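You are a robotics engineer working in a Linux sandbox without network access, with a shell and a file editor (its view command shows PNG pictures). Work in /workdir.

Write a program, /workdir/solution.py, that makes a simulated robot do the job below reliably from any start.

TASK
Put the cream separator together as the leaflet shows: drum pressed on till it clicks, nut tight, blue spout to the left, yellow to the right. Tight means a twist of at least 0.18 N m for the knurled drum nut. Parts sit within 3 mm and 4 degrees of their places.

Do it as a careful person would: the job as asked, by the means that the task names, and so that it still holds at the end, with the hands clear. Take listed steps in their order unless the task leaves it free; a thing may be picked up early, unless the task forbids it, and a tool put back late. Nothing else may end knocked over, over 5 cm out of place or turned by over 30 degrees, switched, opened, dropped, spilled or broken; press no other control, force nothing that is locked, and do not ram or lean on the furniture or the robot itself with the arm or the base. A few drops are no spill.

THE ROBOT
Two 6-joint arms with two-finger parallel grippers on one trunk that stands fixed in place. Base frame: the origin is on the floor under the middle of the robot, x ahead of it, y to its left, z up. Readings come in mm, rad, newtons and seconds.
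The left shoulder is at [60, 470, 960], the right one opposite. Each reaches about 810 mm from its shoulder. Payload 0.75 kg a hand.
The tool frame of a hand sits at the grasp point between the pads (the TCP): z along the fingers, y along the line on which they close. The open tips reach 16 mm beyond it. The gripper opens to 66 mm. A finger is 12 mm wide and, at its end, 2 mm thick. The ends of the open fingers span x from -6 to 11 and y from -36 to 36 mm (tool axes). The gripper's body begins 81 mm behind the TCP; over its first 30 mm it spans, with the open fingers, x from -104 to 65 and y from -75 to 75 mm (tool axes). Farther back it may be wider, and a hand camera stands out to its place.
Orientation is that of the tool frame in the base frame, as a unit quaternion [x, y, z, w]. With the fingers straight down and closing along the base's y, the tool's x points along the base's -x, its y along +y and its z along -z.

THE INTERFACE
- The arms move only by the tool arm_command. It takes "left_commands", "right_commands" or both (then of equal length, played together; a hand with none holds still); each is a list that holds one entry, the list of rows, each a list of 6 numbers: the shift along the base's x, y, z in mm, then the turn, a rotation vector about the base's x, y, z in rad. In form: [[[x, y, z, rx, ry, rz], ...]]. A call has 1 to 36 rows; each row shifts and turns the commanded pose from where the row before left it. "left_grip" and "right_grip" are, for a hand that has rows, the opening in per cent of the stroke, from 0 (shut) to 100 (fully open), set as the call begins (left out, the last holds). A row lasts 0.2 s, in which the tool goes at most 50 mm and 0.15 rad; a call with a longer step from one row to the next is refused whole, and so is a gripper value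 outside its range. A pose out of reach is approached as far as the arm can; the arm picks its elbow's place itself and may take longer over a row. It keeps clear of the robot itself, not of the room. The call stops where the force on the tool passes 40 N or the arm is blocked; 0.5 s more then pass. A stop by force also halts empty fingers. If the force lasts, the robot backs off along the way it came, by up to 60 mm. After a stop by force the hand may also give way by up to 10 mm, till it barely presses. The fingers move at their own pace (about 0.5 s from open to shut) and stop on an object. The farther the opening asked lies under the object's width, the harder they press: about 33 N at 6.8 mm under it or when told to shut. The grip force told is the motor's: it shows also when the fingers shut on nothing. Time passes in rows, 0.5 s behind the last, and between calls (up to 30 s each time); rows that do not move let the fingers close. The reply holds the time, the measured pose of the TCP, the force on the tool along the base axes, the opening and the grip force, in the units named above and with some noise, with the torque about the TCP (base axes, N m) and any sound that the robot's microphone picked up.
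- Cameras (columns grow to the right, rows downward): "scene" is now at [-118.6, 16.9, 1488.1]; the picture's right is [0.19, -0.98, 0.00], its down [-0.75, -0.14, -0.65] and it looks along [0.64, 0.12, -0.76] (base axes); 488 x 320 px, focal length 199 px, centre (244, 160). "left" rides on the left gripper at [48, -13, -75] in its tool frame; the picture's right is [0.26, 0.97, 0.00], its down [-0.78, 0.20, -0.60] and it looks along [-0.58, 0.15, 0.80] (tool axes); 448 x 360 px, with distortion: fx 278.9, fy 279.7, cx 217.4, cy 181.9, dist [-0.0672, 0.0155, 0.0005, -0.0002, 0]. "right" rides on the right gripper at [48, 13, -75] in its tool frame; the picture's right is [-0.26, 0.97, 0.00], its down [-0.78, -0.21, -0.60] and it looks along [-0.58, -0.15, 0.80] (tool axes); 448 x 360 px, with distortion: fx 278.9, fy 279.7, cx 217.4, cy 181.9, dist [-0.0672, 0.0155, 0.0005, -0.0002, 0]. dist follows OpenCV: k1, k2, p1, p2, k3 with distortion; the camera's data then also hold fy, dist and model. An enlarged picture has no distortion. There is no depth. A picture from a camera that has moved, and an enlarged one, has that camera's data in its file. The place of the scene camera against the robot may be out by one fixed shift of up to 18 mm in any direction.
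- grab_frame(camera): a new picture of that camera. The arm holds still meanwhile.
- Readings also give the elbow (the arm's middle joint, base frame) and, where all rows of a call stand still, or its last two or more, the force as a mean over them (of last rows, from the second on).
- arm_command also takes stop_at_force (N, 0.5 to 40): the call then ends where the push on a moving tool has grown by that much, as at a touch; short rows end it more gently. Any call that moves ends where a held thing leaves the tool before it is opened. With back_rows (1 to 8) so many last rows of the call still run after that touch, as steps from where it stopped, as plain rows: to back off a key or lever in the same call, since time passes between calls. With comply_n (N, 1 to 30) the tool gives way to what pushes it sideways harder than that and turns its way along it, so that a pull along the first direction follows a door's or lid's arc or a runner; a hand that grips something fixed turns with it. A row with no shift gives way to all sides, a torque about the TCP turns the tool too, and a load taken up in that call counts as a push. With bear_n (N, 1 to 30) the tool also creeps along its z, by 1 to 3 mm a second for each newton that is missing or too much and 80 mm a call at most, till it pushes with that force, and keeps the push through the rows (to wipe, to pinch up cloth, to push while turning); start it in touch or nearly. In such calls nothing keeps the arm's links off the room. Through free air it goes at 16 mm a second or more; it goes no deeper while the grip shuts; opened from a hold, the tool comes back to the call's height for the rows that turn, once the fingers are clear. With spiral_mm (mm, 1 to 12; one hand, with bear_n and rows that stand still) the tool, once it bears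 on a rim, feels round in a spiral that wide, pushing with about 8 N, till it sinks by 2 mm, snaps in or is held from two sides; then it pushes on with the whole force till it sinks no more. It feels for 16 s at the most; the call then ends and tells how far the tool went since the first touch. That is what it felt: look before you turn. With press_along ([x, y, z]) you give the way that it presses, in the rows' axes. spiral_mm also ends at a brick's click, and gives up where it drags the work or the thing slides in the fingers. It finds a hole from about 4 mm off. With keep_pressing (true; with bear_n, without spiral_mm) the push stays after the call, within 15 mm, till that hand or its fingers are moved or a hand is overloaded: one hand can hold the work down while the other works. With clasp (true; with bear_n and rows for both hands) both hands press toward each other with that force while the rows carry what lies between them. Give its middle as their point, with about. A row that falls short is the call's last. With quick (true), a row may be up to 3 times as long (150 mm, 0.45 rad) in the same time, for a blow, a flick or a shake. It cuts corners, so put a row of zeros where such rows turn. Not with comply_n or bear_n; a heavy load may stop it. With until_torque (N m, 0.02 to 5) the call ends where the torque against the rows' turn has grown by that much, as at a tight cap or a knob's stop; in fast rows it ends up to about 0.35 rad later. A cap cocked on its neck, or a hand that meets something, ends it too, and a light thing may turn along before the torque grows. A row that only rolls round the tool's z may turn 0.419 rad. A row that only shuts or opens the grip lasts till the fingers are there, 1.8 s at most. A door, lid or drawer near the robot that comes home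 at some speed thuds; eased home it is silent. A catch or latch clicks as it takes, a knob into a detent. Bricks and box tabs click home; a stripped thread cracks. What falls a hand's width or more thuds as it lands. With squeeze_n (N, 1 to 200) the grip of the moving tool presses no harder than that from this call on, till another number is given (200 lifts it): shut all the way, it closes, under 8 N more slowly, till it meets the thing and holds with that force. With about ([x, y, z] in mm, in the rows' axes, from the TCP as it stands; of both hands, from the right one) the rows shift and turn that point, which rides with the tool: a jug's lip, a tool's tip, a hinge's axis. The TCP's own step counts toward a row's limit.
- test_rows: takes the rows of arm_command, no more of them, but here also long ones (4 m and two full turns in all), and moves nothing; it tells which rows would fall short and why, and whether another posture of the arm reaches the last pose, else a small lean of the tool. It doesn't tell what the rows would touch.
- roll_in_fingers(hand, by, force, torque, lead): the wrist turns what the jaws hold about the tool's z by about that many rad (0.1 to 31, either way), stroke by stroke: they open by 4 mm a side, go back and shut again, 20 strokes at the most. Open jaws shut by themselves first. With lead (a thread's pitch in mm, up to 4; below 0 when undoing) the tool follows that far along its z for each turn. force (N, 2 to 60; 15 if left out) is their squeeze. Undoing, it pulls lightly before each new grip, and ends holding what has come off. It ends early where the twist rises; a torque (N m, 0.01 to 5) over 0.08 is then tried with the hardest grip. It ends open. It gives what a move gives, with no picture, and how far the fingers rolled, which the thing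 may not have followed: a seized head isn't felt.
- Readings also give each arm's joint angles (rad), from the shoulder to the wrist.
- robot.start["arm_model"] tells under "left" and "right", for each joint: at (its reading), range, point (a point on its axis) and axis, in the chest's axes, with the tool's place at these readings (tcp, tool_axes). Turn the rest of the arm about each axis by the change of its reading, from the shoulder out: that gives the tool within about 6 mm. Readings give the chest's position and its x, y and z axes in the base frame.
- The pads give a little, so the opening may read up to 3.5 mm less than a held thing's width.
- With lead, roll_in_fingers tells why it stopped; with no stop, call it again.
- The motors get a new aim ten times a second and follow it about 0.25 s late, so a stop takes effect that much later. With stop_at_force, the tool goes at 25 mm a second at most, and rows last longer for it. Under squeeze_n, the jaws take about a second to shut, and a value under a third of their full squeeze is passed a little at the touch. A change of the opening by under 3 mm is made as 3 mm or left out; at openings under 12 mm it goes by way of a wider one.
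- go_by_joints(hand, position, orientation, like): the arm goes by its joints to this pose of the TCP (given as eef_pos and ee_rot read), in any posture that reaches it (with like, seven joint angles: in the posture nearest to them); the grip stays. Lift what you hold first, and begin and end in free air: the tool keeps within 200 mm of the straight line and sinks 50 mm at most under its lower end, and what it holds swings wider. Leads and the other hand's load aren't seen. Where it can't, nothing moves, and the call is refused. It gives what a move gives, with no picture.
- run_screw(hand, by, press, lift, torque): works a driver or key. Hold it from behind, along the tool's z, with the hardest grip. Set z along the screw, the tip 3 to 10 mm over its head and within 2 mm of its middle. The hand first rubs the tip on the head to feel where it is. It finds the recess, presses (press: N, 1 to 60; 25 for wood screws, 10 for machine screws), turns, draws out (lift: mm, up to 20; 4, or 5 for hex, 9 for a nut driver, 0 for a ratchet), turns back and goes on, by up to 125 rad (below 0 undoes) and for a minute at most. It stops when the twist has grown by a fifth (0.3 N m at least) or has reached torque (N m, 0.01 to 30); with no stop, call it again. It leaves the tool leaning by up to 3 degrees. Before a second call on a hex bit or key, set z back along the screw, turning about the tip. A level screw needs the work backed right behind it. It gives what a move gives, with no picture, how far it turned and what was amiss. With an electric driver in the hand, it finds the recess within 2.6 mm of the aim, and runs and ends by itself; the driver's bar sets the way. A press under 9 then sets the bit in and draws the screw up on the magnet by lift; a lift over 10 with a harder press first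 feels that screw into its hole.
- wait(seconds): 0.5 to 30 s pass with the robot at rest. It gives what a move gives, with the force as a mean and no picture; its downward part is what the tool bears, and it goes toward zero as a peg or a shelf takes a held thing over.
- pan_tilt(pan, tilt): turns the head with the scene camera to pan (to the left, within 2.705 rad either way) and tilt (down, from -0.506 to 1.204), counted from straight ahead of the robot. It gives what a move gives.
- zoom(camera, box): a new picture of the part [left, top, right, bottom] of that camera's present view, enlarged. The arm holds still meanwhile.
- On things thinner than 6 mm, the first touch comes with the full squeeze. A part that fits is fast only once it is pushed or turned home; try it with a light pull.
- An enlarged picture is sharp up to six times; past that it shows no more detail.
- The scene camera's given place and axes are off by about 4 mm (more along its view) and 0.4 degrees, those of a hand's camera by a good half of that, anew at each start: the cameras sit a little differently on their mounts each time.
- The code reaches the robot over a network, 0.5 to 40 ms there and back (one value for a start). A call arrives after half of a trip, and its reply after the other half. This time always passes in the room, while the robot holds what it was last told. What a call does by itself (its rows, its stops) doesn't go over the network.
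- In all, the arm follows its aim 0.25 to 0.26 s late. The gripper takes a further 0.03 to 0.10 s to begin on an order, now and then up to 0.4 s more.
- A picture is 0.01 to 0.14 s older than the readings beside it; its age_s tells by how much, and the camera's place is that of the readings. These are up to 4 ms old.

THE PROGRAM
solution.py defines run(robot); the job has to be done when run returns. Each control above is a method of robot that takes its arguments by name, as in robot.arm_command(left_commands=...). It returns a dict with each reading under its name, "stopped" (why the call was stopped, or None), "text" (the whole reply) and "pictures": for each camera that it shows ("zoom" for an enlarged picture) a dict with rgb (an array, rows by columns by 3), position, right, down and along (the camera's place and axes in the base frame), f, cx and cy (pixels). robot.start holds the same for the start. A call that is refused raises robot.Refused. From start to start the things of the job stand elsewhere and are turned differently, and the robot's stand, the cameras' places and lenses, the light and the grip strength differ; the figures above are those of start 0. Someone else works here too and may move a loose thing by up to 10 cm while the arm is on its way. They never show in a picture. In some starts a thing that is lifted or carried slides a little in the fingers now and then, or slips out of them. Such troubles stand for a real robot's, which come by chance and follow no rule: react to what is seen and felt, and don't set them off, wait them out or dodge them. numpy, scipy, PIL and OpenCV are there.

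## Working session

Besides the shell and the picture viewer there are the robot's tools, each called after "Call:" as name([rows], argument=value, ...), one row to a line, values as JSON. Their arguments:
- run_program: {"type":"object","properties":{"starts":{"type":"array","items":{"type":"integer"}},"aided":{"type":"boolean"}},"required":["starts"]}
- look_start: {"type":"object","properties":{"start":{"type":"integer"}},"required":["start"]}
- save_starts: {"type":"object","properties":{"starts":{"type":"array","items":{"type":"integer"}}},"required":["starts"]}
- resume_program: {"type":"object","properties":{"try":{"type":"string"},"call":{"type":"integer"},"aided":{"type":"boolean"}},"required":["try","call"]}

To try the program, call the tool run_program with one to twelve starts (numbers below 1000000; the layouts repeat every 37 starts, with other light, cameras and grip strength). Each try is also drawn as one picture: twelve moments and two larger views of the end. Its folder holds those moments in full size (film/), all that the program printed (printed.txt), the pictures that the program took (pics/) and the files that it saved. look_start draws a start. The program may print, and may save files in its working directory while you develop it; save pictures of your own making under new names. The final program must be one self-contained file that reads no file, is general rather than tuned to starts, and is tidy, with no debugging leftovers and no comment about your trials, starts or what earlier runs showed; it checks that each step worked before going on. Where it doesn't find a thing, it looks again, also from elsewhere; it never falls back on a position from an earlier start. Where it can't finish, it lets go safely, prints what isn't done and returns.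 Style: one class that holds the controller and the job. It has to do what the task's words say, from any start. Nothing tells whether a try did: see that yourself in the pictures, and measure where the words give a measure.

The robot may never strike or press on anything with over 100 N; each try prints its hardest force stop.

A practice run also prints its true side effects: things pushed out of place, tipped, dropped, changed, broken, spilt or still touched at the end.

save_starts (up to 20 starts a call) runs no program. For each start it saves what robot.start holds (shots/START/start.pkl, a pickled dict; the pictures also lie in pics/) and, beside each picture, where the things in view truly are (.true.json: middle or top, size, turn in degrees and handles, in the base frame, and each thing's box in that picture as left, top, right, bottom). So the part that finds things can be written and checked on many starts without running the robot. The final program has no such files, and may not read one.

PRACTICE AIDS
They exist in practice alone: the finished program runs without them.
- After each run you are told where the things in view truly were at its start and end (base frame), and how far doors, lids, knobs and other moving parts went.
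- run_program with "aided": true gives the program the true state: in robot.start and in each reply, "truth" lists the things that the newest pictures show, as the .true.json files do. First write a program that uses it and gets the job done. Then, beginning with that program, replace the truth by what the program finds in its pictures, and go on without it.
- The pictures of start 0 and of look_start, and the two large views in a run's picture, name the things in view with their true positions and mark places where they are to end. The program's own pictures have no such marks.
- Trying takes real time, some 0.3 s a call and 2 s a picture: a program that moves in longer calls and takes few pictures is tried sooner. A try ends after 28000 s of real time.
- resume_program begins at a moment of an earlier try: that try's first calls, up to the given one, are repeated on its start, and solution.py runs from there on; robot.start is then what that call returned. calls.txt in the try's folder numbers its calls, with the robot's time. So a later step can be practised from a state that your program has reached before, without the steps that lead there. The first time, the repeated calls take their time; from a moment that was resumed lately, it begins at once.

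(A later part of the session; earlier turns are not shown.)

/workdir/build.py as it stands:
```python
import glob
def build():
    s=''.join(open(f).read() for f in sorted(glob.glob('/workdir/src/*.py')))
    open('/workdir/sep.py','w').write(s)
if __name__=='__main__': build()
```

Call:
run_program(starts=[257,220,187,216,175,202,176,181,173,196,158,189], aided=true)

```text
start 257: the program ran to its end; ended at 1161 s after 1068 calls; force stops 0; side effects: none; picture: runs/050_start257/film.png
truly, at the start (base frame, mm): dividing cone middle [350.0, -112.0, 775.0], turned -90.0 degrees; drum cover middle [290.0, -196.0, 778.0], turned 13.0 degrees; skim milk spout middle [555.0, -315.0, 774.0], turned 0.0 degrees; cream spout middle [363.0, -378.0, 774.0], turned -30.0 degrees; float chamber middle [370.0, 97.0, 779.0], turned -90.0 degrees; milk float middle [339.0, 279.0, 769.0], turned -131.0 degrees; separator bowl middle [530.0, 223.0, 800.0], turned -90.0 degrees; milk stopper middle [637.0, -83.0, 802.0], turned -89.0 degrees; separator drum middle [350.0, -25.0, 792.0], turned -90.0 degrees; knurled drum nut middle [387.0, -222.0, 764.0], turned 169.0 degrees; separator motor middle [515.0, -75.0, 820.0], turned -90.0 degrees; dairy board middle [465.0, -75.0, 764.0], turned -90.0 degrees
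truly, at the end (base frame, mm): skim milk spout middle [514.0, -36.0, 886.0], turned 180.0 degrees; cream spout middle [514.0, -108.0, 912.0], turned 0.0 degrees; float chamber middle [513.0, -76.0, 943.0], turned -109.0 degrees; separator bowl middle [513.0, -76.0, 1000.0], turned -31.0 degrees; milk stopper middle [513.0, -76.0, 1018.0], turned -92.0 degrees; scrap tray middle [435.0, 595.0, 764.0], turned -90.0 degrees; brass thumb nut middle [340.0, 730.0, 758.0], turned -90.0 degrees
The separator is put together. The nut held 0.42 N m, and the stacked parts are seen within 1.4 mm and 0.9 degrees of their places.

start 220: the program ran to its end; ended at 1227 s after 1096 calls; force stops 0; side effects: none; picture: runs/050_start220/film.png
truly, at the start (base frame, mm): dividing cone middle [350.0, -112.0, 775.0], turned -90.0 degrees; drum cover middle [290.0, -196.0, 778.0], turned 13.0 degrees; skim milk spout middle [555.0, -315.0, 774.0], turned 0.0 degrees; cream spout middle [363.0, -378.0, 774.0], turned -30.0 degrees; float chamber middle [370.0, 97.0, 779.0], turned -90.0 degrees; milk float middle [339.0, 279.0, 769.0], turned -131.0 degrees; separator bowl middle [530.0, 223.0, 800.0], turned -90.0 degrees; milk stopper middle [637.0, -83.0, 802.0], turned -89.0 degrees; separator drum middle [350.0, -25.0, 792.0], turned -90.0 degrees; knurled drum nut middle [387.0, -222.0, 764.0], turned 169.0 degrees; separator motor middle [515.0, -75.0, 820.0], turned -90.0 degrees; dairy board middle [465.0, -75.0, 764.0], turned -90.0 degrees
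truly, at the end (base frame, mm): skim milk spout middle [514.0, -35.0, 886.0], turned -180.0 degrees; cream spout middle [514.0, -109.0, 912.0], turned 1.0 degrees; float chamber middle [514.0, -75.0, 943.0], turned -109.0 degrees; separator bowl middle [513.0, -75.0, 1000.0], turned -31.0 degrees; milk stopper middle [513.0, -75.0, 1018.0], turned -91.0 degrees; scrap tray middle [435.0, 595.0, 764.0], turned -90.0 degrees; brass thumb nut middle [340.0, 730.0, 758.0], turned -90.0 degrees
The separator is put together. The nut held 0.35 N m, and the stacked parts are seen within 1.7 mm and 0.8 degrees of their places.

start 187: the program ran to its end; ended at 1170 s after 1032 calls; force stops 0; side effects: none; picture: runs/050_start187/film.png
truly, at the start (base frame, mm): dividing cone middle [304.0, -49.0, 775.0], turned 101.0 degrees; drum cover middle [340.0, -185.0, 780.0], turned -123.0 degrees; skim milk spout middle [555.0, -265.0, 774.0], turned 0.0 degrees; cream spout middle [358.0, -332.0, 774.0], turned -67.0 degrees; float chamber middle [355.0, 171.0, 779.0], turned 45.0 degrees; milk float middle [365.0, 304.0, 769.0], turned -177.0 degrees; separator bowl middle [601.0, 286.0, 800.0], turned -44.0 degrees; milk stopper middle [628.0, -70.0, 810.0], turned -53.0 degrees; separator drum middle [350.0, 25.0, 792.0], turned -90.0 degrees; knurled drum nut middle [425.0, -150.0, 764.0], turned 119.0 degrees; separator motor middle [515.0, -25.0, 820.0], turned -90.0 degrees; dairy board middle [465.0, -25.0, 764.0], turned -90.0 degrees
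truly, at the end (base frame, mm): skim milk spout middle [516.0, 12.0, 886.0], turned -180.0 degrees; cream spout middle [516.0, -62.0, 912.0], turned 0.0 degrees; float chamber middle [516.0, -28.0, 943.0], turned 17.0 degrees; separator bowl middle [516.0, -29.0, 1000.0], turned -25.0 degrees; milk stopper middle [516.0, -28.0, 1018.0], turned -90.0 degrees; scrap tray middle [435.0, 645.0, 764.0], turned -90.0 degrees; brass thumb nut middle [340.0, 780.0, 758.0], turned -90.0 degrees
The separator is put together. The nut held 0.27 N m, and the stacked parts are seen within 0.8 mm and 0.6 degrees of their places.

start 216: the program ran to its end; ended at 1123 s after 1027 calls; force stops 0; side effects: none; picture: runs/050_start216/film.png
truly, at the start (base frame, mm): dividing cone middle [302.0, -73.0, 775.0], turned 95.0 degrees; drum cover middle [306.0, -155.0, 780.0], turned 146.0 degrees; skim milk spout middle [555.0, -265.0, 774.0], turned 0.0 degrees; cream spout middle [373.0, -337.0, 774.0], turned -140.0 degrees; float chamber middle [385.0, 149.0, 779.0], turned 10.0 degrees; milk float middle [289.0, 313.0, 767.0], turned -79.0 degrees; separator bowl middle [601.0, 294.0, 800.0], turned -103.0 degrees; milk stopper middle [643.0, -84.0, 802.0], turned 25.0 degrees; separator drum middle [337.0, 32.0, 792.0], turned 167.0 degrees; knurled drum nut middle [452.0, -174.0, 764.0], turned -137.0 degrees; separator motor middle [515.0, -25.0, 820.0], turned -90.0 degrees; dairy board middle [465.0, -25.0, 764.0], turned -90.0 degrees
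truly, at the end (base frame, mm): skim milk spout middle [515.0, 14.0, 886.0], turned 180.0 degrees; cream spout middle [515.0, -60.0, 912.0], turned 0.0 degrees; float chamber middle [515.0, -28.0, 943.0], turned 1.0 degrees; separator bowl middle [515.0, -28.0, 1000.0], turned 178.0 degrees; milk stopper middle [515.0, -28.0, 1018.0], turned 89.0 degrees; scrap tray middle [435.0, 645.0, 764.0], turned -90.0 degrees; brass thumb nut middle [340.0, 780.0, 758.0], turned -90.0 degrees
The separator is put together. The nut held 0.29 N m, and the stacked parts are seen within 1.6 mm and 0.3 degrees of their places.

start 175: the program ran to its end; ended at 1178 s after 1091 calls; force stops 0; side effects: none; picture: runs/050_start175/film.png
truly, at the start (base frame, mm): dividing cone middle [392.0, 85.0, 775.0], turned -106.0 degrees; drum cover middle [350.0, -148.0, 780.0], turned -90.0 degrees; skim milk spout middle [555.0, -265.0, 774.0], turned 0.0 degrees; cream spout middle [374.0, -300.0, 774.0], turned -36.0 degrees; float chamber middle [341.0, 222.0, 779.0], turned 159.0 degrees; milk float middle [352.0, 362.0, 769.0], turned 118.0 degrees; separator bowl middle [530.0, 273.0, 800.0], turned -90.0 degrees; milk stopper middle [646.0, 53.0, 802.0], turned -77.0 degrees; separator drum middle [306.0, 29.0, 792.0], turned -94.0 degrees; knurled drum nut middle [440.0, -150.0, 764.0], turned -90.0 degrees; separator motor middle [515.0, -25.0, 820.0], turned -90.0 degrees; dairy board middle [465.0, -25.0, 764.0], turned -90.0 degrees
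truly, at the end (base frame, mm): skim milk spout middle [516.0, 14.0, 886.0], turned 179.0 degrees; cream spout middle [516.0, -60.0, 912.0], turned -1.0 degrees; float chamber middle [516.0, -27.0, 943.0], turned -63.0 degrees; separator bowl middle [515.0, -27.0, 1000.0], turned -32.0 degrees; milk stopper middle [516.0, -27.0, 1018.0], turned -92.0 degrees; scrap tray middle [435.0, 645.0, 764.0], turned -90.0 degrees; brass thumb nut middle [340.0, 780.0, 758.0], turned -90.0 degrees
The separator is put together. The nut held 0.37 N m, and the stacked parts are seen within 1.0 mm and 1.5 degrees of their places.

start 202: the program ran to its end; ended at 1236 s after 1097 calls; force stops 0; side effects: none; picture: runs/050_start202/film.png
truly, at the start (base frame, mm): dividing cone middle [350.0, 38.0, 775.0], turned -90.0 degrees; drum cover middle [350.0, -48.0, 780.0], turned -90.0 degrees; skim milk spout middle [555.0, -165.0, 774.0], turned 0.0 degrees; cream spout middle [362.0, -193.0, 774.0], turned -65.0 degrees; float chamber middle [361.0, 299.0, 779.0], turned -164.0 degrees; milk float middle [351.0, 415.0, 769.0], turned 95.0 degrees; separator bowl middle [625.0, 361.0, 800.0], turned -90.0 degrees; milk stopper middle [704.0, 273.0, 759.0], turned -68.0 degrees; separator drum middle [312.0, 134.0, 792.0], turned -84.0 degrees; knurled drum nut middle [454.0, -36.0, 764.0], turned -112.0 degrees; separator motor middle [515.0, 75.0, 820.0], turned -90.0 degrees; dairy board middle [465.0, 75.0, 764.0], turned -90.0 degrees
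truly, at the end (base frame, mm): skim milk spout middle [516.0, 116.0, 886.0], turned 180.0 degrees; cream spout middle [516.0, 42.0, 912.0], turned 0.0 degrees; float chamber middle [515.0, 76.0, 943.0], turned -112.0 degrees; separator bowl middle [516.0, 76.0, 1000.0], turned -139.0 degrees; milk stopper middle [516.0, 76.0, 1018.0], turned -90.0 degrees; scrap tray middle [435.0, 745.0, 764.0], turned -90.0 degrees
The separator is put together. The nut held 0.33 N m, and the stacked parts are seen within 1.6 mm and 0.5 degrees of their places.

start 176: the program ran to its end; ended at 1214 s after 1106 calls; force stops 0; side effects: none; picture: runs/050_start176/film.png
truly, at the start (base frame, mm): dividing cone middle [338.0, -110.0, 773.0], turned -69.0 degrees; drum cover middle [358.0, -202.0, 780.0], turned 74.0 degrees; skim milk spout middle [605.0, -315.0, 774.0], turned 0.0 degrees; cream spout middle [440.0, -362.0, 774.0], turned -180.0 degrees; float chamber middle [388.0, 95.0, 779.0], turned -1.0 degrees; milk float middle [366.0, 269.0, 769.0], turned -23.0 degrees; separator bowl middle [580.0, 223.0, 800.0], turned -90.0 degrees; milk stopper middle [578.0, 61.0, 810.0], turned -135.0 degrees; separator drum middle [400.0, -25.0, 792.0], turned -90.0 degrees; knurled drum nut middle [490.0, -227.0, 764.0], turned -24.0 degrees; separator motor middle [565.0, -75.0, 820.0], turned -90.0 degrees; dairy board middle [515.0, -75.0, 764.0], turned -90.0 degrees
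truly, at the end (base frame, mm): skim milk spout middle [565.0, -36.0, 886.0], turned 180.0 degrees; cream spout middle [566.0, -109.0, 912.0], turned 0.0 degrees; float chamber middle [565.0, -76.0, 943.0], turned -13.0 degrees; separator bowl middle [565.0, -77.0, 1000.0], turned -139.0 degrees; milk stopper middle [565.0, -76.0, 1018.0], turned -90.0 degrees; scrap tray middle [485.0, 595.0, 764.0], turned -90.0 degrees; brass thumb nut middle [390.0, 730.0, 758.0], turned -90.0 degrees
The separator is put together. The nut held 0.27 N m, and the stacked parts are seen within 1.6 mm and 0.6 degrees of their places.

start 181: the program ran to its end; ended at 1460 s after 1301 calls; force stops 0; side effects: none; picture: runs/050_start181/film.png
truly, at the start (base frame, mm): dividing cone middle [344.0, -100.0, 774.0], turned 112.0 degrees; drum cover middle [468.0, -207.0, 780.0], turned -31.0 degrees; skim milk spout middle [605.0, -315.0, 774.0], turned 0.0 degrees; cream spout middle [440.0, -362.0, 774.0], turned -180.0 degrees; float chamber middle [374.0, 153.0, 779.0], turned 15.0 degrees; milk float middle [422.0, 288.0, 769.0], turned -79.0 degrees; separator bowl middle [580.0, 223.0, 800.0], turned -90.0 degrees; milk stopper middle [689.0, 53.0, 802.0], turned 56.0 degrees; separator drum middle [363.0, -13.0, 792.0], turned -143.0 degrees; knurled drum nut middle [549.0, -183.0, 764.0], turned -72.0 degrees; separator motor middle [565.0, -75.0, 820.0], turned -90.0 degrees; dairy board middle [515.0, -75.0, 764.0], turned -90.0 degrees
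truly, at the end (base frame, mm): skim milk spout middle [567.0, -39.0, 886.0], turned 180.0 degrees; cream spout middle [566.0, -113.0, 912.0], turned 1.0 degrees; float chamber middle [566.0, -80.0, 943.0], turned -13.0 degrees; separator bowl middle [566.0, -80.0, 1000.0], turned -120.0 degrees; milk stopper middle [566.0, -79.0, 1018.0], turned 89.0 degrees; scrap tray middle [485.0, 595.0, 764.0], turned -90.0 degrees; brass thumb nut middle [390.0, 730.0, 758.0], turned -90.0 degrees
The separator is put together. The nut held 0.29 N m, and the stacked parts are seen within 2.1 mm and 1.2 degrees of their places.

start 173: the program ran to its end; ended at 1310 s after 1052 calls; force stops 0; side effects: sep float on the floor; picture: runs/050_start173/film.png
truly, at the start (base frame, mm): dividing cone middle [350.0, -162.0, 775.0], turned -90.0 degrees; drum cover middle [350.0, -248.0, 780.0], turned -90.0 degrees; skim milk spout middle [555.0, -365.0, 774.0], turned 0.0 degrees; cream spout middle [351.0, -416.0, 774.0], turned -20.0 degrees; float chamber middle [370.0, 47.0, 779.0], turned -90.0 degrees; milk float middle [321.0, 171.0, 769.0], turned 133.0 degrees; separator bowl middle [530.0, 173.0, 800.0], turned -90.0 degrees; milk stopper middle [483.0, 43.0, 767.0], turned -94.0 degrees; separator drum middle [350.0, -75.0, 792.0], turned -90.0 degrees; knurled drum nut middle [440.0, -250.0, 764.0], turned -90.0 degrees; separator motor middle [515.0, -125.0, 820.0], turned -90.0 degrees; dairy board middle [465.0, -125.0, 764.0], turned -90.0 degrees
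truly, at the end (base frame, mm): drum cover middle [516.0, -125.0, 898.0], turned -60.0 degrees; skim milk spout middle [515.0, -85.0, 886.0], turned 179.0 degrees; cream spout middle [512.0, -159.0, 912.0], turned -2.0 degrees; float chamber middle [512.0, -126.0, 943.0], turned -125.0 degrees; separator bowl middle [530.0, 173.0, 800.0], turned -90.0 degrees; milk stopper middle [486.0, 1.0, 767.0], turned 158.0 degrees; separator drum middle [515.0, -125.0, 899.0], turned -103.0 degrees; knurled drum nut middle [515.0, -125.0, 926.0], turned -83.0 degrees; scrap tray middle [435.0, 545.0, 764.0], turned -90.0 degrees; brass thumb nut middle [340.0, 680.0, 758.0], turned -90.0 degrees; roller guard middle [340.0, 768.0, 754.0], turned -90.0 degrees
Not done: no hand can bring the float to its place. Still loose: float, bowl, stopper.

start 196: the program ran to its end; ended at 1390 s after 1275 calls; force stops 0; side effects: none; picture: runs/050_start196/film.png
truly, at the start (base frame, mm): dividing cone middle [350.0, -62.0, 775.0], turned -90.0 degrees; drum cover middle [326.0, -159.0, 780.0], turned 119.0 degrees; skim milk spout middle [555.0, -265.0, 774.0], turned 0.0 degrees; cream spout middle [371.0, -291.0, 774.0], turned -89.0 degrees; float chamber middle [370.0, 147.0, 779.0], turned -90.0 degrees; milk float middle [291.0, 283.0, 767.0], turned -103.0 degrees; separator bowl middle [530.0, 273.0, 800.0], turned -90.0 degrees; milk stopper middle [602.0, 89.0, 810.0], turned 44.0 degrees; separator drum middle [350.0, 25.0, 792.0], turned -90.0 degrees; knurled drum nut middle [440.0, -150.0, 764.0], turned -90.0 degrees; separator motor middle [515.0, -25.0, 820.0], turned -90.0 degrees; dairy board middle [465.0, -25.0, 764.0],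 turned -90.0 degrees
truly, at the end (base frame, mm): skim milk spout middle [517.0, 15.0, 886.0], turned 180.0 degrees; cream spout middle [518.0, -58.0, 912.0], turned 0.0 degrees; float chamber middle [517.0, -26.0, 943.0], turned -108.0 degrees; separator bowl middle [517.0, -26.0, 1000.0], turned -51.0 degrees; milk stopper middle [517.0, -25.0, 1018.0], turned 90.0 degrees; scrap tray middle [435.0, 645.0, 764.0], turned -90.0 degrees; brass thumb nut middle [340.0, 780.0, 758.0], turned -90.0 degrees
The separator is put together. The nut held 0.47 N m, and the stacked parts are seen within 1.1 mm and 0.7 degrees of their places.

start 158: the program ran to its end; ended at 1338 s after 1221 calls; force stops 0; side effects: none; picture: runs/050_start158/film.png
truly, at the start (base frame, mm): dividing cone middle [350.0, -62.0, 775.0], turned -90.0 degrees; drum cover middle [374.0, -140.0, 780.0], turned -171.0 degrees; skim milk spout middle [555.0, -265.0, 774.0], turned 0.0 degrees; cream spout middle [390.0, -312.0, 774.0], turned 180.0 degrees; float chamber middle [329.0, 162.0, 779.0], turned -85.0 degrees; milk float middle [340.0, 367.0, 769.0], turned -27.0 degrees; separator bowl middle [530.0, 273.0, 800.0], turned -90.0 degrees; milk stopper middle [579.0, -132.0, 810.0], turned -154.0 degrees; separator drum middle [301.0, 25.0, 792.0], turned 102.0 degrees; knurled drum nut middle [450.0, -173.0, 764.0], turned -157.0 degrees; separator motor middle [515.0, -25.0, 820.0], turned -90.0 degrees; dairy board middle [465.0, -25.0, 764.0], turned -90.0 degrees
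truly, at the end (base frame, mm): skim milk spout middle [516.0, 12.0, 886.0], turned -180.0 degrees; cream spout middle [516.0, -62.0, 912.0], turned 1.0 degrees; float chamber middle [516.0, -29.0, 943.0], turned -92.0 degrees; separator bowl middle [516.0, -29.0, 1000.0], turned -49.0 degrees; milk stopper middle [515.0, -29.0, 1018.0], turned 90.0 degrees; scrap tray middle [435.0, 645.0, 764.0], turned -90.0 degrees; brass thumb nut middle [340.0, 780.0, 758.0], turned -90.0 degrees
The separator is put together. The nut held 0.57 N m, and the stacked parts are seen within 1.5 mm and 0.7 degrees of their places.

start 189: the program ran to its end; ended at 1053 s after 947 calls; force stops 0; side effects: none; picture: runs/050_start189/film.png
truly, at the start (base frame, mm): dividing cone middle [350.0, -62.0, 775.0], turned -90.0 degrees; drum cover middle [350.0, -148.0, 780.0], turned -90.0 degrees; skim milk spout middle [555.0, -265.0, 774.0], turned 0.0 degrees; cream spout middle [362.0, -320.0, 774.0], turned 50.0 degrees; float chamber middle [370.0, 147.0, 779.0], turned -90.0 degrees; milk float middle [289.0, 251.0, 767.0], turned -73.0 degrees; separator bowl middle [530.0, 273.0, 800.0], turned -90.0 degrees; milk stopper middle [646.0, 65.0, 802.0], turned -138.0 degrees; separator drum middle [350.0, 25.0, 792.0], turned -90.0 degrees; knurled drum nut middle [438.0, -135.0, 764.0], turned 93.0 degrees; separator motor middle [515.0, -25.0, 820.0], turned -90.0 degrees; dairy board middle [465.0, -25.0, 764.0], turned -90.0 degrees
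truly, at the end (base frame, mm): skim milk spout middle [515.0, 14.0, 886.0], turned -180.0 degrees; cream spout middle [516.0, -60.0, 912.0], turned 1.0 degrees; float chamber middle [516.0, -27.0, 943.0], turned -129.0 degrees; separator bowl middle [517.0, -27.0, 1000.0], turned -20.0 degrees; milk stopper middle [516.0, -27.0, 1018.0], turned -89.0 degrees; scrap tray middle [435.0, 645.0, 764.0], turned -90.0 degrees; brass thumb nut middle [340.0, 780.0, 758.0], turned -90.0 degrees
The separator is put together. The nut held 0.36 N m, and the stacked parts are seen within 1.6 mm and 0.6 degrees of their places.
```

```bash
cd /workdir; grep -H "FORCED" runs/050_*/log.txt | cut -c1-150; L=runs/050_start173/log.txt; n=$(grep -n "PLAN float" $L | head -1 | cut -d: -f1); sed -n "$n,\$p" $L | cut -c1-210 | head -150
```

```text
runs/050_start158/log.txt:FORCED SEARCH True calls 4 [-0.3 0.2 -0.0|0.2 0.1 1.4]
runs/050_start175/log.txt:FORCED SEARCH True calls 4 [0.1 -0.0 -0.2|-0.1 -0.1 -1.0]
runs/050_start176/log.txt:FORCED SEARCH True calls 7 [-0.2 0.3 0.4|-0.0 0.1 -0.4]
runs/050_start181/log.txt:FORCED SEARCH True calls 4 [4.9 -5.7 -6.5|0.4 0.1 2.0]
runs/050_start187/log.txt:FORCED SEARCH True calls 3 [2.0 9.0 7.3|0.1 -0.1 -2.7]
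runs/050_start189/log.txt:FORCED SEARCH True calls 3 [0.2 -0.0 0.0|0.1 -0.1 0.8]
runs/050_start196/log.txt:FORCED SEARCH True calls 10 [0.5 -0.7 0.1|-0.0 -0.1 -0.2]
runs/050_start202/log.txt:FORCED SEARCH True calls 4 [-0.1 -0.9 -0.2|-0.7 0.0 0.3]
runs/050_start216/log.txt:FORCED SEARCH True calls 3 [0.2 1.1 0.0|0.0 0.0 7.7]
runs/050_start220/log.txt:FORCED SEARCH True calls 10 [0.5 0.2 -0.2|0.1 -0.1 -178.9]
runs/050_start257/log.txt:FORCED SEARCH True calls 10 [0.2 0.4 0.0|0.1 -0.1 -179.3]
PLAN float right w43 tilt 38->38 final True cost 0.8 0.1s
CHECKPOINT flo816 call 817
  818 drive l 3 miss [-0.1 0.5 -0.9|-0.2 -0.1 0.1] F [3 0 2] w65.5 
  819 grip r 57 -> 56.8 f0.1
  820 drive r 20 miss [-3.3 2.0 4.1|0.1 -0.2 0.0] F [ 1 -1  2] w56.8 
 0821 match float q0.94 R:flo94/290 (-195.1 296.9 0.3 tilt 0.0 -0.0) err[-1.1  0.9  0.9] tt0
  822 drive r 5 miss [-0.1 -0.0 1.4|-0.0 0.1 -0.2] F [-3 -9  1] w56.8 
 0823 match float q0.96 R:flo96/298 (-195.3 296.9 0.4 tilt 0.1 -0.0) err[-1.3  0.9  0.9] tt0
  824 drive r 3 miss [-1.9 -1.7 0.1|-0.1 -0.1 -0.1] F [-3 -9  3] w56.8 
 0825 match float q0.95 R:flo95/300 (-195.8 296.9 0.3 tilt 0.1 -0.0) err[-1.8  0.9  0.8] tt0
  826 drive r 1 miss [-1.6 -1.2 -0.5|-0.0 -0.1 -0.0] F [-3 -8  2] w56.8 
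  827 drive r 1 miss [-0.1 0.6 0.6|0.3 -0.2 0.2] F [-6 -9  2] w56.8 
  829 grip r 0 -> 41.3 f33.7
  830 drive r 2 miss [0.0 -0.7 -4.0|-0.3 0.1 -0.3] F [ 2  6 -4] w41.3 
 0831 match float q0.92 R:flo92/236 (-196.1 295.4 10.5 tilt 0.1 0.3) err[-2.   0.4  0. ] tt0
   !832 arm_command stopped in row 16 (right hand): the held thing left the tool; the commanded pose is now the measured one heard: thud, thud | stopped in row 16 (right hand): the held thing left the tool; the
  832 drive r 17 FAILED miss [-2.4 30.9 69.8|-0.1 0.1 1.6] F [3 2 1] w0.0 
 832 TRAVEL False
 832 BRING False
  834 grip r 57 -> 57.0 f0.1
  835 drive r 6 miss [0.6 1.4 -1.5|-0.1 0.0 0.1] F [6 5 2] w57.0 
TRANSFER float False 
TRUE float [-398.   350.  -748.6] yaw 161.0 tilt 90 foot [-762. -712.] motor [515.0, -125.0, 820.0] -90.0
 841 ASTRAY ['float'] []
  842 drive r 3 miss [-0.2 -1.6 1.5|0.1 0.1 -0.2] F [2 0 3] w57.0 
 848 ASTRAY ['float'] []
 848 find float 1.2 3s (-6.8 8.7 174.6 tilt -2.7 -6.7) err[ 390.7 -342.7  923. ] tt90
PLAN float right w8 tilt 22->15 final True cost 9.5 0.2s
CHECKPOINT flo848 call 849
  850 grip r 22 -> 22.0 f0.2
  851 drive r 3 miss [-1.6 -1.5 -2.8|-0.1 0.3 -0.1] F [-6 -3 -2] w22.0 
 0852 match float q0.27 R:flo27/202 (-6.8 8.7 174.6 tilt -2.7 -6.7) err[ 390.7 -342.7  923. ] tt90
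 0852b match float q0.48 R:flo48/257 (-5.1 -1.5 177.7 tilt -3.5 -7.1) err[ 392.2 -353.   926.1] tt90
 0852bb match float q0.43 R:flo43/277 (-9.0 -3.8 182.4 tilt -0.7 -5.7) err[ 388.9 -354.9  930.9] tt90
 852 APPROACH False
TRANSFER float False [4.74 2.32 7.95 0.  ]
TRUE float [-398.   350.  -748.6] yaw 161.0 tilt 90 foot [-762. -712.] motor [515.0, -125.0, 820.0] -90.0
PLAN float right w43 tilt 22->23 final True cost 6.1 0.1s
CHECKPOINT flo858 call 859
  860 grip r 57 -> 57.0 f0.1
  861 drive r 3 miss [1.3 0.2 -0.9|0.2 0.1 0.0] F [-7 -6 -3] w57.0 
 0862 match float q0.30 R:flo30/268 (-5.1 -1.5 177.7 tilt -3.4 -7.2) err[ 392.2 -353.   926.2] tt90
 0862b match float q0.46 R:flo46/260 (-4.8 3.7 177.9 tilt -2.3 -6.3) err[ 392.7 -347.5  926.4] tt90
 0862bb match float q0.52 R:flo52/297 (-9.0 7.1 183.3 tilt -3.7 -5.0) err[ 388.2 -343.9  931.8] tt90
 862 APPROACH False
TRANSFER float False [9.65 3.32 6.22 0.  ]
TRUE float [-398.   350.  -748.6] yaw 161.0 tilt 90 foot [-762. -712.] motor [515.0, -125.0, 820.0] -90.0
 868 ASTRAY ['float'] [('flo', np.float64(0.26), 87)]
  869 drive r 3 miss [1.2 1.7 1.4|-0.1 -0.3 -0.3] F [3 1 3] w57.0 
 875 ASTRAY ['float'] [('flo', np.float64(0.25), 87)]
 875 find float 0.0 2s  
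  876 drive l 3 miss [-1.2 1.4 -0.8|-0.0 0.0 0.1] F [-6  6 -1] w65.5 
  877 grip r 66 -> 66.0 f0.0
  878 drive r 3 miss [-0.9 -0.6 -1.7|-0.3 0.0 -0.5] F [-7 -2 -2] w66.0 
 0881 match motor q0.80 L: R: S:mot80/72 (0.0 0.0 0.0 tilt 0.0 0.0) err[0.  0.  0.2] tt0
 881 find float 0.0 1s  
  882 drive l 3 miss [0.7 1.0 -0.6|0.1 0.0 -0.1] F [3 0 2] w65.5 
  883 drive r 3 miss [1.6 0.6 0.6|0.1 0.1 0.3] F [2 0 2] w66.0 
  884 drive r 3 miss [1.2 -0.5 -1.0|-0.2 -0.1 -0.1] F [-9 -2 -1] w66.0 
 0885 match motor q0.73 R:mot73/76 (0.0 0.0 0.0 tilt 0.0 0.0) err[0.  0.  0.2] tt0
 885 find float 1.2 3s (171.6 -83.2 13.1 tilt -36.0 48.8) err[ 562.8 -424.5  753.5] tt90
  886 drive r 3 miss [0.3 0.1 1.7|-0.1 0.0 0.2] F [3 0 3] w66.0 
PLAN float None
  893 drive l 3 miss [-2.9 -0.6 0.1|-0.2 -0.2 -0.0] F [-6  6 -3] w65.5 
  894 drive r 3 miss [0.1 -0.8 -1.7|-0.3 -0.1 -0.3] F [-8 -2 -2] w66.0 
 0897 match motor q0.80 L:blu47 R: S:mot80/72 (0.0 0.0 0.0 tilt 0.0 0.0) err[0.  0.  0.2] tt0
 897 find float 0.0 2s  
  898 drive l 3 miss [0.4 -0.1 0.4|0.3 0.4 0.1] F [3 1 2] w65.5 
  899 drive r 3 miss [0.5 1.9 1.7|0.1 0.1 0.1] F [3 0 3] w66.0 
  900 drive r 3 miss [-1.4 -0.2 -1.3|0.1 0.1 -0.3] F [-8 -2 -1] w66.0 
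 0901 match motor q0.82 R:mot82/77,bow42 (0.0 0.0 0.0 tilt 0.0 0.0) err[0.  0.  0.2] tt0
 901 find float 1.5 2s (-6.0 8.2 174.1 tilt -3.2 -5.8) err[ 391.4 -343.   922.6] tt90
  902 drive r 3 miss [1.3 2.3 0.1|0.1 0.1 0.3] F [ 4 -1  2] w66.0 
PLAN float right w8 tilt 21->15 final True cost 6.1 0.1s
CHECKPOINT flo902 call 903
  904 grip r 22 -> 22.2 f0.1
  905 drive r 3 miss [-0.4 -1.9 -0.8|-0.1 0.1 0.0] F [-6 -5 -2] w22.2 
 0906 match float q0.29 R:flo29/204 (-6.0 8.2 174.1 tilt -3.2 -5.8) err[ 391.4 -343.   922.6] tt90
 0906b match float q0.46 R:flo46/221 (0.0 0.9 172.4 tilt -2.1 -5.1) err[ 397.6 -350.2  920.9] tt90
 0906bb match float q0.39 R:flo39/287 (-6.0 8.2 174.1 tilt -3.2 -5.8) err[ 391.4 -343.   922.6] tt90
 906 APPROACH False
TRANSFER float False [0.92 7.62 5.5  0.  ]
TRUE float [-398.   350.  -748.6] yaw 161.0 tilt 90 foot [-762. -712.] motor [515.0, -125.0, 820.0] -90.0
PLAN float right w8 tilt 20->15 final True cost 18.3 0.3s
CHECKPOINT flo912 call 913
  914 drive r 3 miss [-0.9 -0.4 -0.6|0.1 0.0 0.1] F [-7 -4 -3] w22.2 
 0915 match float q0.40 R:flo40/189 (0.1 0.9 172.3 tilt -2.1 -5.1) err[ 397.7 -350.1  920.8] tt90
 0915b match float q0.46 R:flo46/191 (-0.4 -0.8 173.4 tilt -1.0 -6.5) err[ 397.4 -352.1  921.9] tt90
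 0915bb match float q0.44 R:flo44/282 (-8.0 -4.7 182.9 tilt -1.6 -3.6) err[ 389.7 -355.4  931.5] tt90
  916 drive r 4 miss [-1.8 1.3 -1.2|-0.2 0.2 -0.0] F [-2 -1  1] w22.2 
 0917 match float q0.41 R:flo41/143 (-0.4 -1.0 173.0 tilt -1.1 -6.4) err[ 397.4 -352.2  921.5] tt90
 0917b match float q0.49 R:flo49/178 (-3.0 -1.5 175.2 tilt -2.2 -6.9) err[ 394.5 -352.9  923.7] tt90
 0917bb match float q0.47 R:flo47/205 (-6.3 -2.7 178.6 tilt -0.9 -6.0) err[ 391.5 -353.9  927.1] tt90
  918 drive r 2 miss [2.1 -0.4 0.8|-0.1 -0.1 0.0] F [6 4 0] w22.2 
 0919 match float q0.47 R:flo47/159 (-3.6 -1.7 175.1 tilt -2.0 -6.8) err[ 394.1 -353.   923.6] tt90
  920 drive r 1 miss [1.1 -0.2 -0.8|0.1 -0.1 0.0] F [8 4 0] w22.2 
  921 drive r 1 miss [0.4 -0.6 1.0|-0.0 0.1 -0.1] F [-1 -1 -3] w22.2 
  922 drive r 1 miss [0.1 0.9 0.6|0.1 -0.1 -0.1] F [4 3 1] w22.2 
  924 grip r 0 -> 0.0 f24.8
 924 TAKE False
  926 grip r 22 -> 22.0 f0.1
  927 drive r 6 miss [-2.3 0.7 -1.6|-0.2 0.4 0.4] F [ 0  0 -3] w22.0 
TRANSFER float False 
TRUE float [-398.   350.  -748.6] yaw 161.0 tilt 90 foot [-762. -712.] motor [515.0, -125.0, 820.0] -90.0
 933 ASTRAY ['float'] []
  934 drive r 3 miss [0.6 0.3 -0.1|0.1 -0.2 0.3] F [3 0 3] w22.0 
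 940 ASTRAY ['float'] []
 940 find float 1.3 1s (-6.5 8.5 174.6 tilt -3.2 -6.4) err[ 390.8 -342.8  923.1] tt90
PLAN float right w8 tilt 22->15 final True cost 21.7 0.3s
CHECKPOINT flo940 call 941
  942 drive r 3 miss [0.1 -0.6 0.5|-0.0 0.1 -0.3] F [-7 -4 -2] w22.0 
 0943 match float q0.28 R:flo28/210 (-6.5 8.5 174.6 tilt -3.2 -6.4) err[ 390.8 -342.8  923.1] tt90
 0943b match float q0.47 R:flo47/285 (-4.4 -2.5 177.9 tilt -4.3 -5.0) err[ 392.8 -353.5  926.3] tt90
 0943bb match float q0.41 R:flo41/284 (-11.4 -3.8 188.3 tilt -3.0 -5.1) err[ 386.  -354.8  936.8] tt90
 943 APPROACH False
TRANSFER float False [5.21 2.13 6.61 0.  ]
TRUE float [-398.   350.  -748.6] yaw 161.0 tilt 90 foot [-762. -712.] motor [515.0, -125.0, 820.0] -90.0
PLAN float right w43 tilt 22->15 final True cost 16.5 0.2s
CHECKPOINT flo949 call 950
  951 grip r 57 -> 57.0 f0.0
  952 drive r 3 miss [0.0 0.5 1.1|0.1 -0.0 -0.1] F [7 5 2] w57.0 
 0953 match float q0.44 R:flo44/271 (-4.7 -2.8 177.8 tilt -4.2 -5.0) err[ 392.4 -353.8  926.3] tt90
 0953b match float q0.45 R:flo45/282 (-6.0 -2.6 178.6 tilt -2.8 -5.9) err[ 391.5 -353.8  927.1] tt90
 0953bb match float q0.49 R:flo49/308 (-8.7 -5.1 185.3 tilt -4.0 -3.9) err[ 388.5 -355.9  933.8] tt90
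  954 drive r 3 miss [-1.2 -0.7 -0.6|-0.1 0.1 0.1] F [-3 -1  0] w57.0 
 0955 match float q0.46 R:flo46/314 (-9.4 -5.1 185.0 tilt -4.0 -4.1) err[ 387.8 -355.9  933.4] tt90
 0955b match float q0.52 R:flo52/313 (-9.0 -5.3 183.5 tilt -2.6 -2.2) err[ 388.4 -355.7  932. ] tt90
 0955bb match float q0.52 R:flo52/318 (-14.1 -6.9 188.0 tilt -3.2 -1.4) err[ 383.3 -357.2  936.5] tt90
  956 drive r 3 miss [1.0 0.1 -0.1|0.1 -0.0 -0.2] F [-6 -6 -3] w57.0 
 0957 match float q0.49 R:flo49/316 (-9.7 -4.9 183.3 tilt -2.5 -2.1) err[ 387.8 -355.3  931.9] tt90
  958 drive r 1 miss [1.2 1.1 1.3|0.0 -0.5 -0.1] F [7 4 1] w57.0 
  959 drive r 1 miss [-1.5 1.5 -0.1|0.1 0.3 -0.1] F [6 5 0] w57.0 
  960 drive r 1 miss [-1.1 0.7 -0.1|-0.1 0.2 0.0] F [2 2 0] w57.0 
  961 drive r 1 miss [-1.0 0.6 0.0|-0.1 0.2 0.1] F [4 4 0] w57.0 
  962 drive r 1 miss [0.3 -0.4 0.3|-0.0 0.0 -0.1] F [7 5 2] w57.0 
  964 grip r 0 -> 0.0 f24.7
 964 TAKE False
  966 grip r 57 -> 56.6 f0.0
  967 drive r 6 miss [0.9 -0.3 -1.8|-0.3 -0.1 0.0] F [-1  0 -3] w56.6 
TRANSFER float False 
TRUE float [-398.   350.  -748.6] yaw 161.0 tilt 90 foot [-762. -712.] motor [515.0, -125.0, 820.0] -90.0
 973 ASTRAY ['float'] []
  974 drive r 3 miss [-1.4 -2.2 1.0|0.3 -0.1 -0.1] F [ 2 -1  4] w56.6 
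 980 ASTRAY ['float'] []
 980 find float 1.2 2s (-4.8 -2.5 177.0 tilt -9.8 2.2) err[ 391.3 -352.   925.4] tt90
PLAN float right w43 tilt 11->15 final True cost 21.0 0.2s
CHECKPOINT flo980 call 981
  982 drive r 3 miss [-1.4 -0.2 0.7|-0.2 -0.5 0.1] F [-7 -6 -3] w56.6 
 0983 match float q0.39 R:flo39/231 (-4.8 -2.5 177.0 tilt -9.8 2.2) err[ 391.3 -352.   925.4] tt90
 0983b match float q0.41 R:flo41/277 (0.5 -6.3 177.5 tilt -8.7 2.9) err[ 396.7 -355.7  925.9] tt90
```

```bash
cd /workdir; python build.py; cp sep.py solution.py; cp -r src old/src_051; OMP_NUM_THREADS=1 python -c "import solution"; python lint.py 2>&1 | tail -5; grep -c "" solution.py
```

```text
unused def __init__
2060
```

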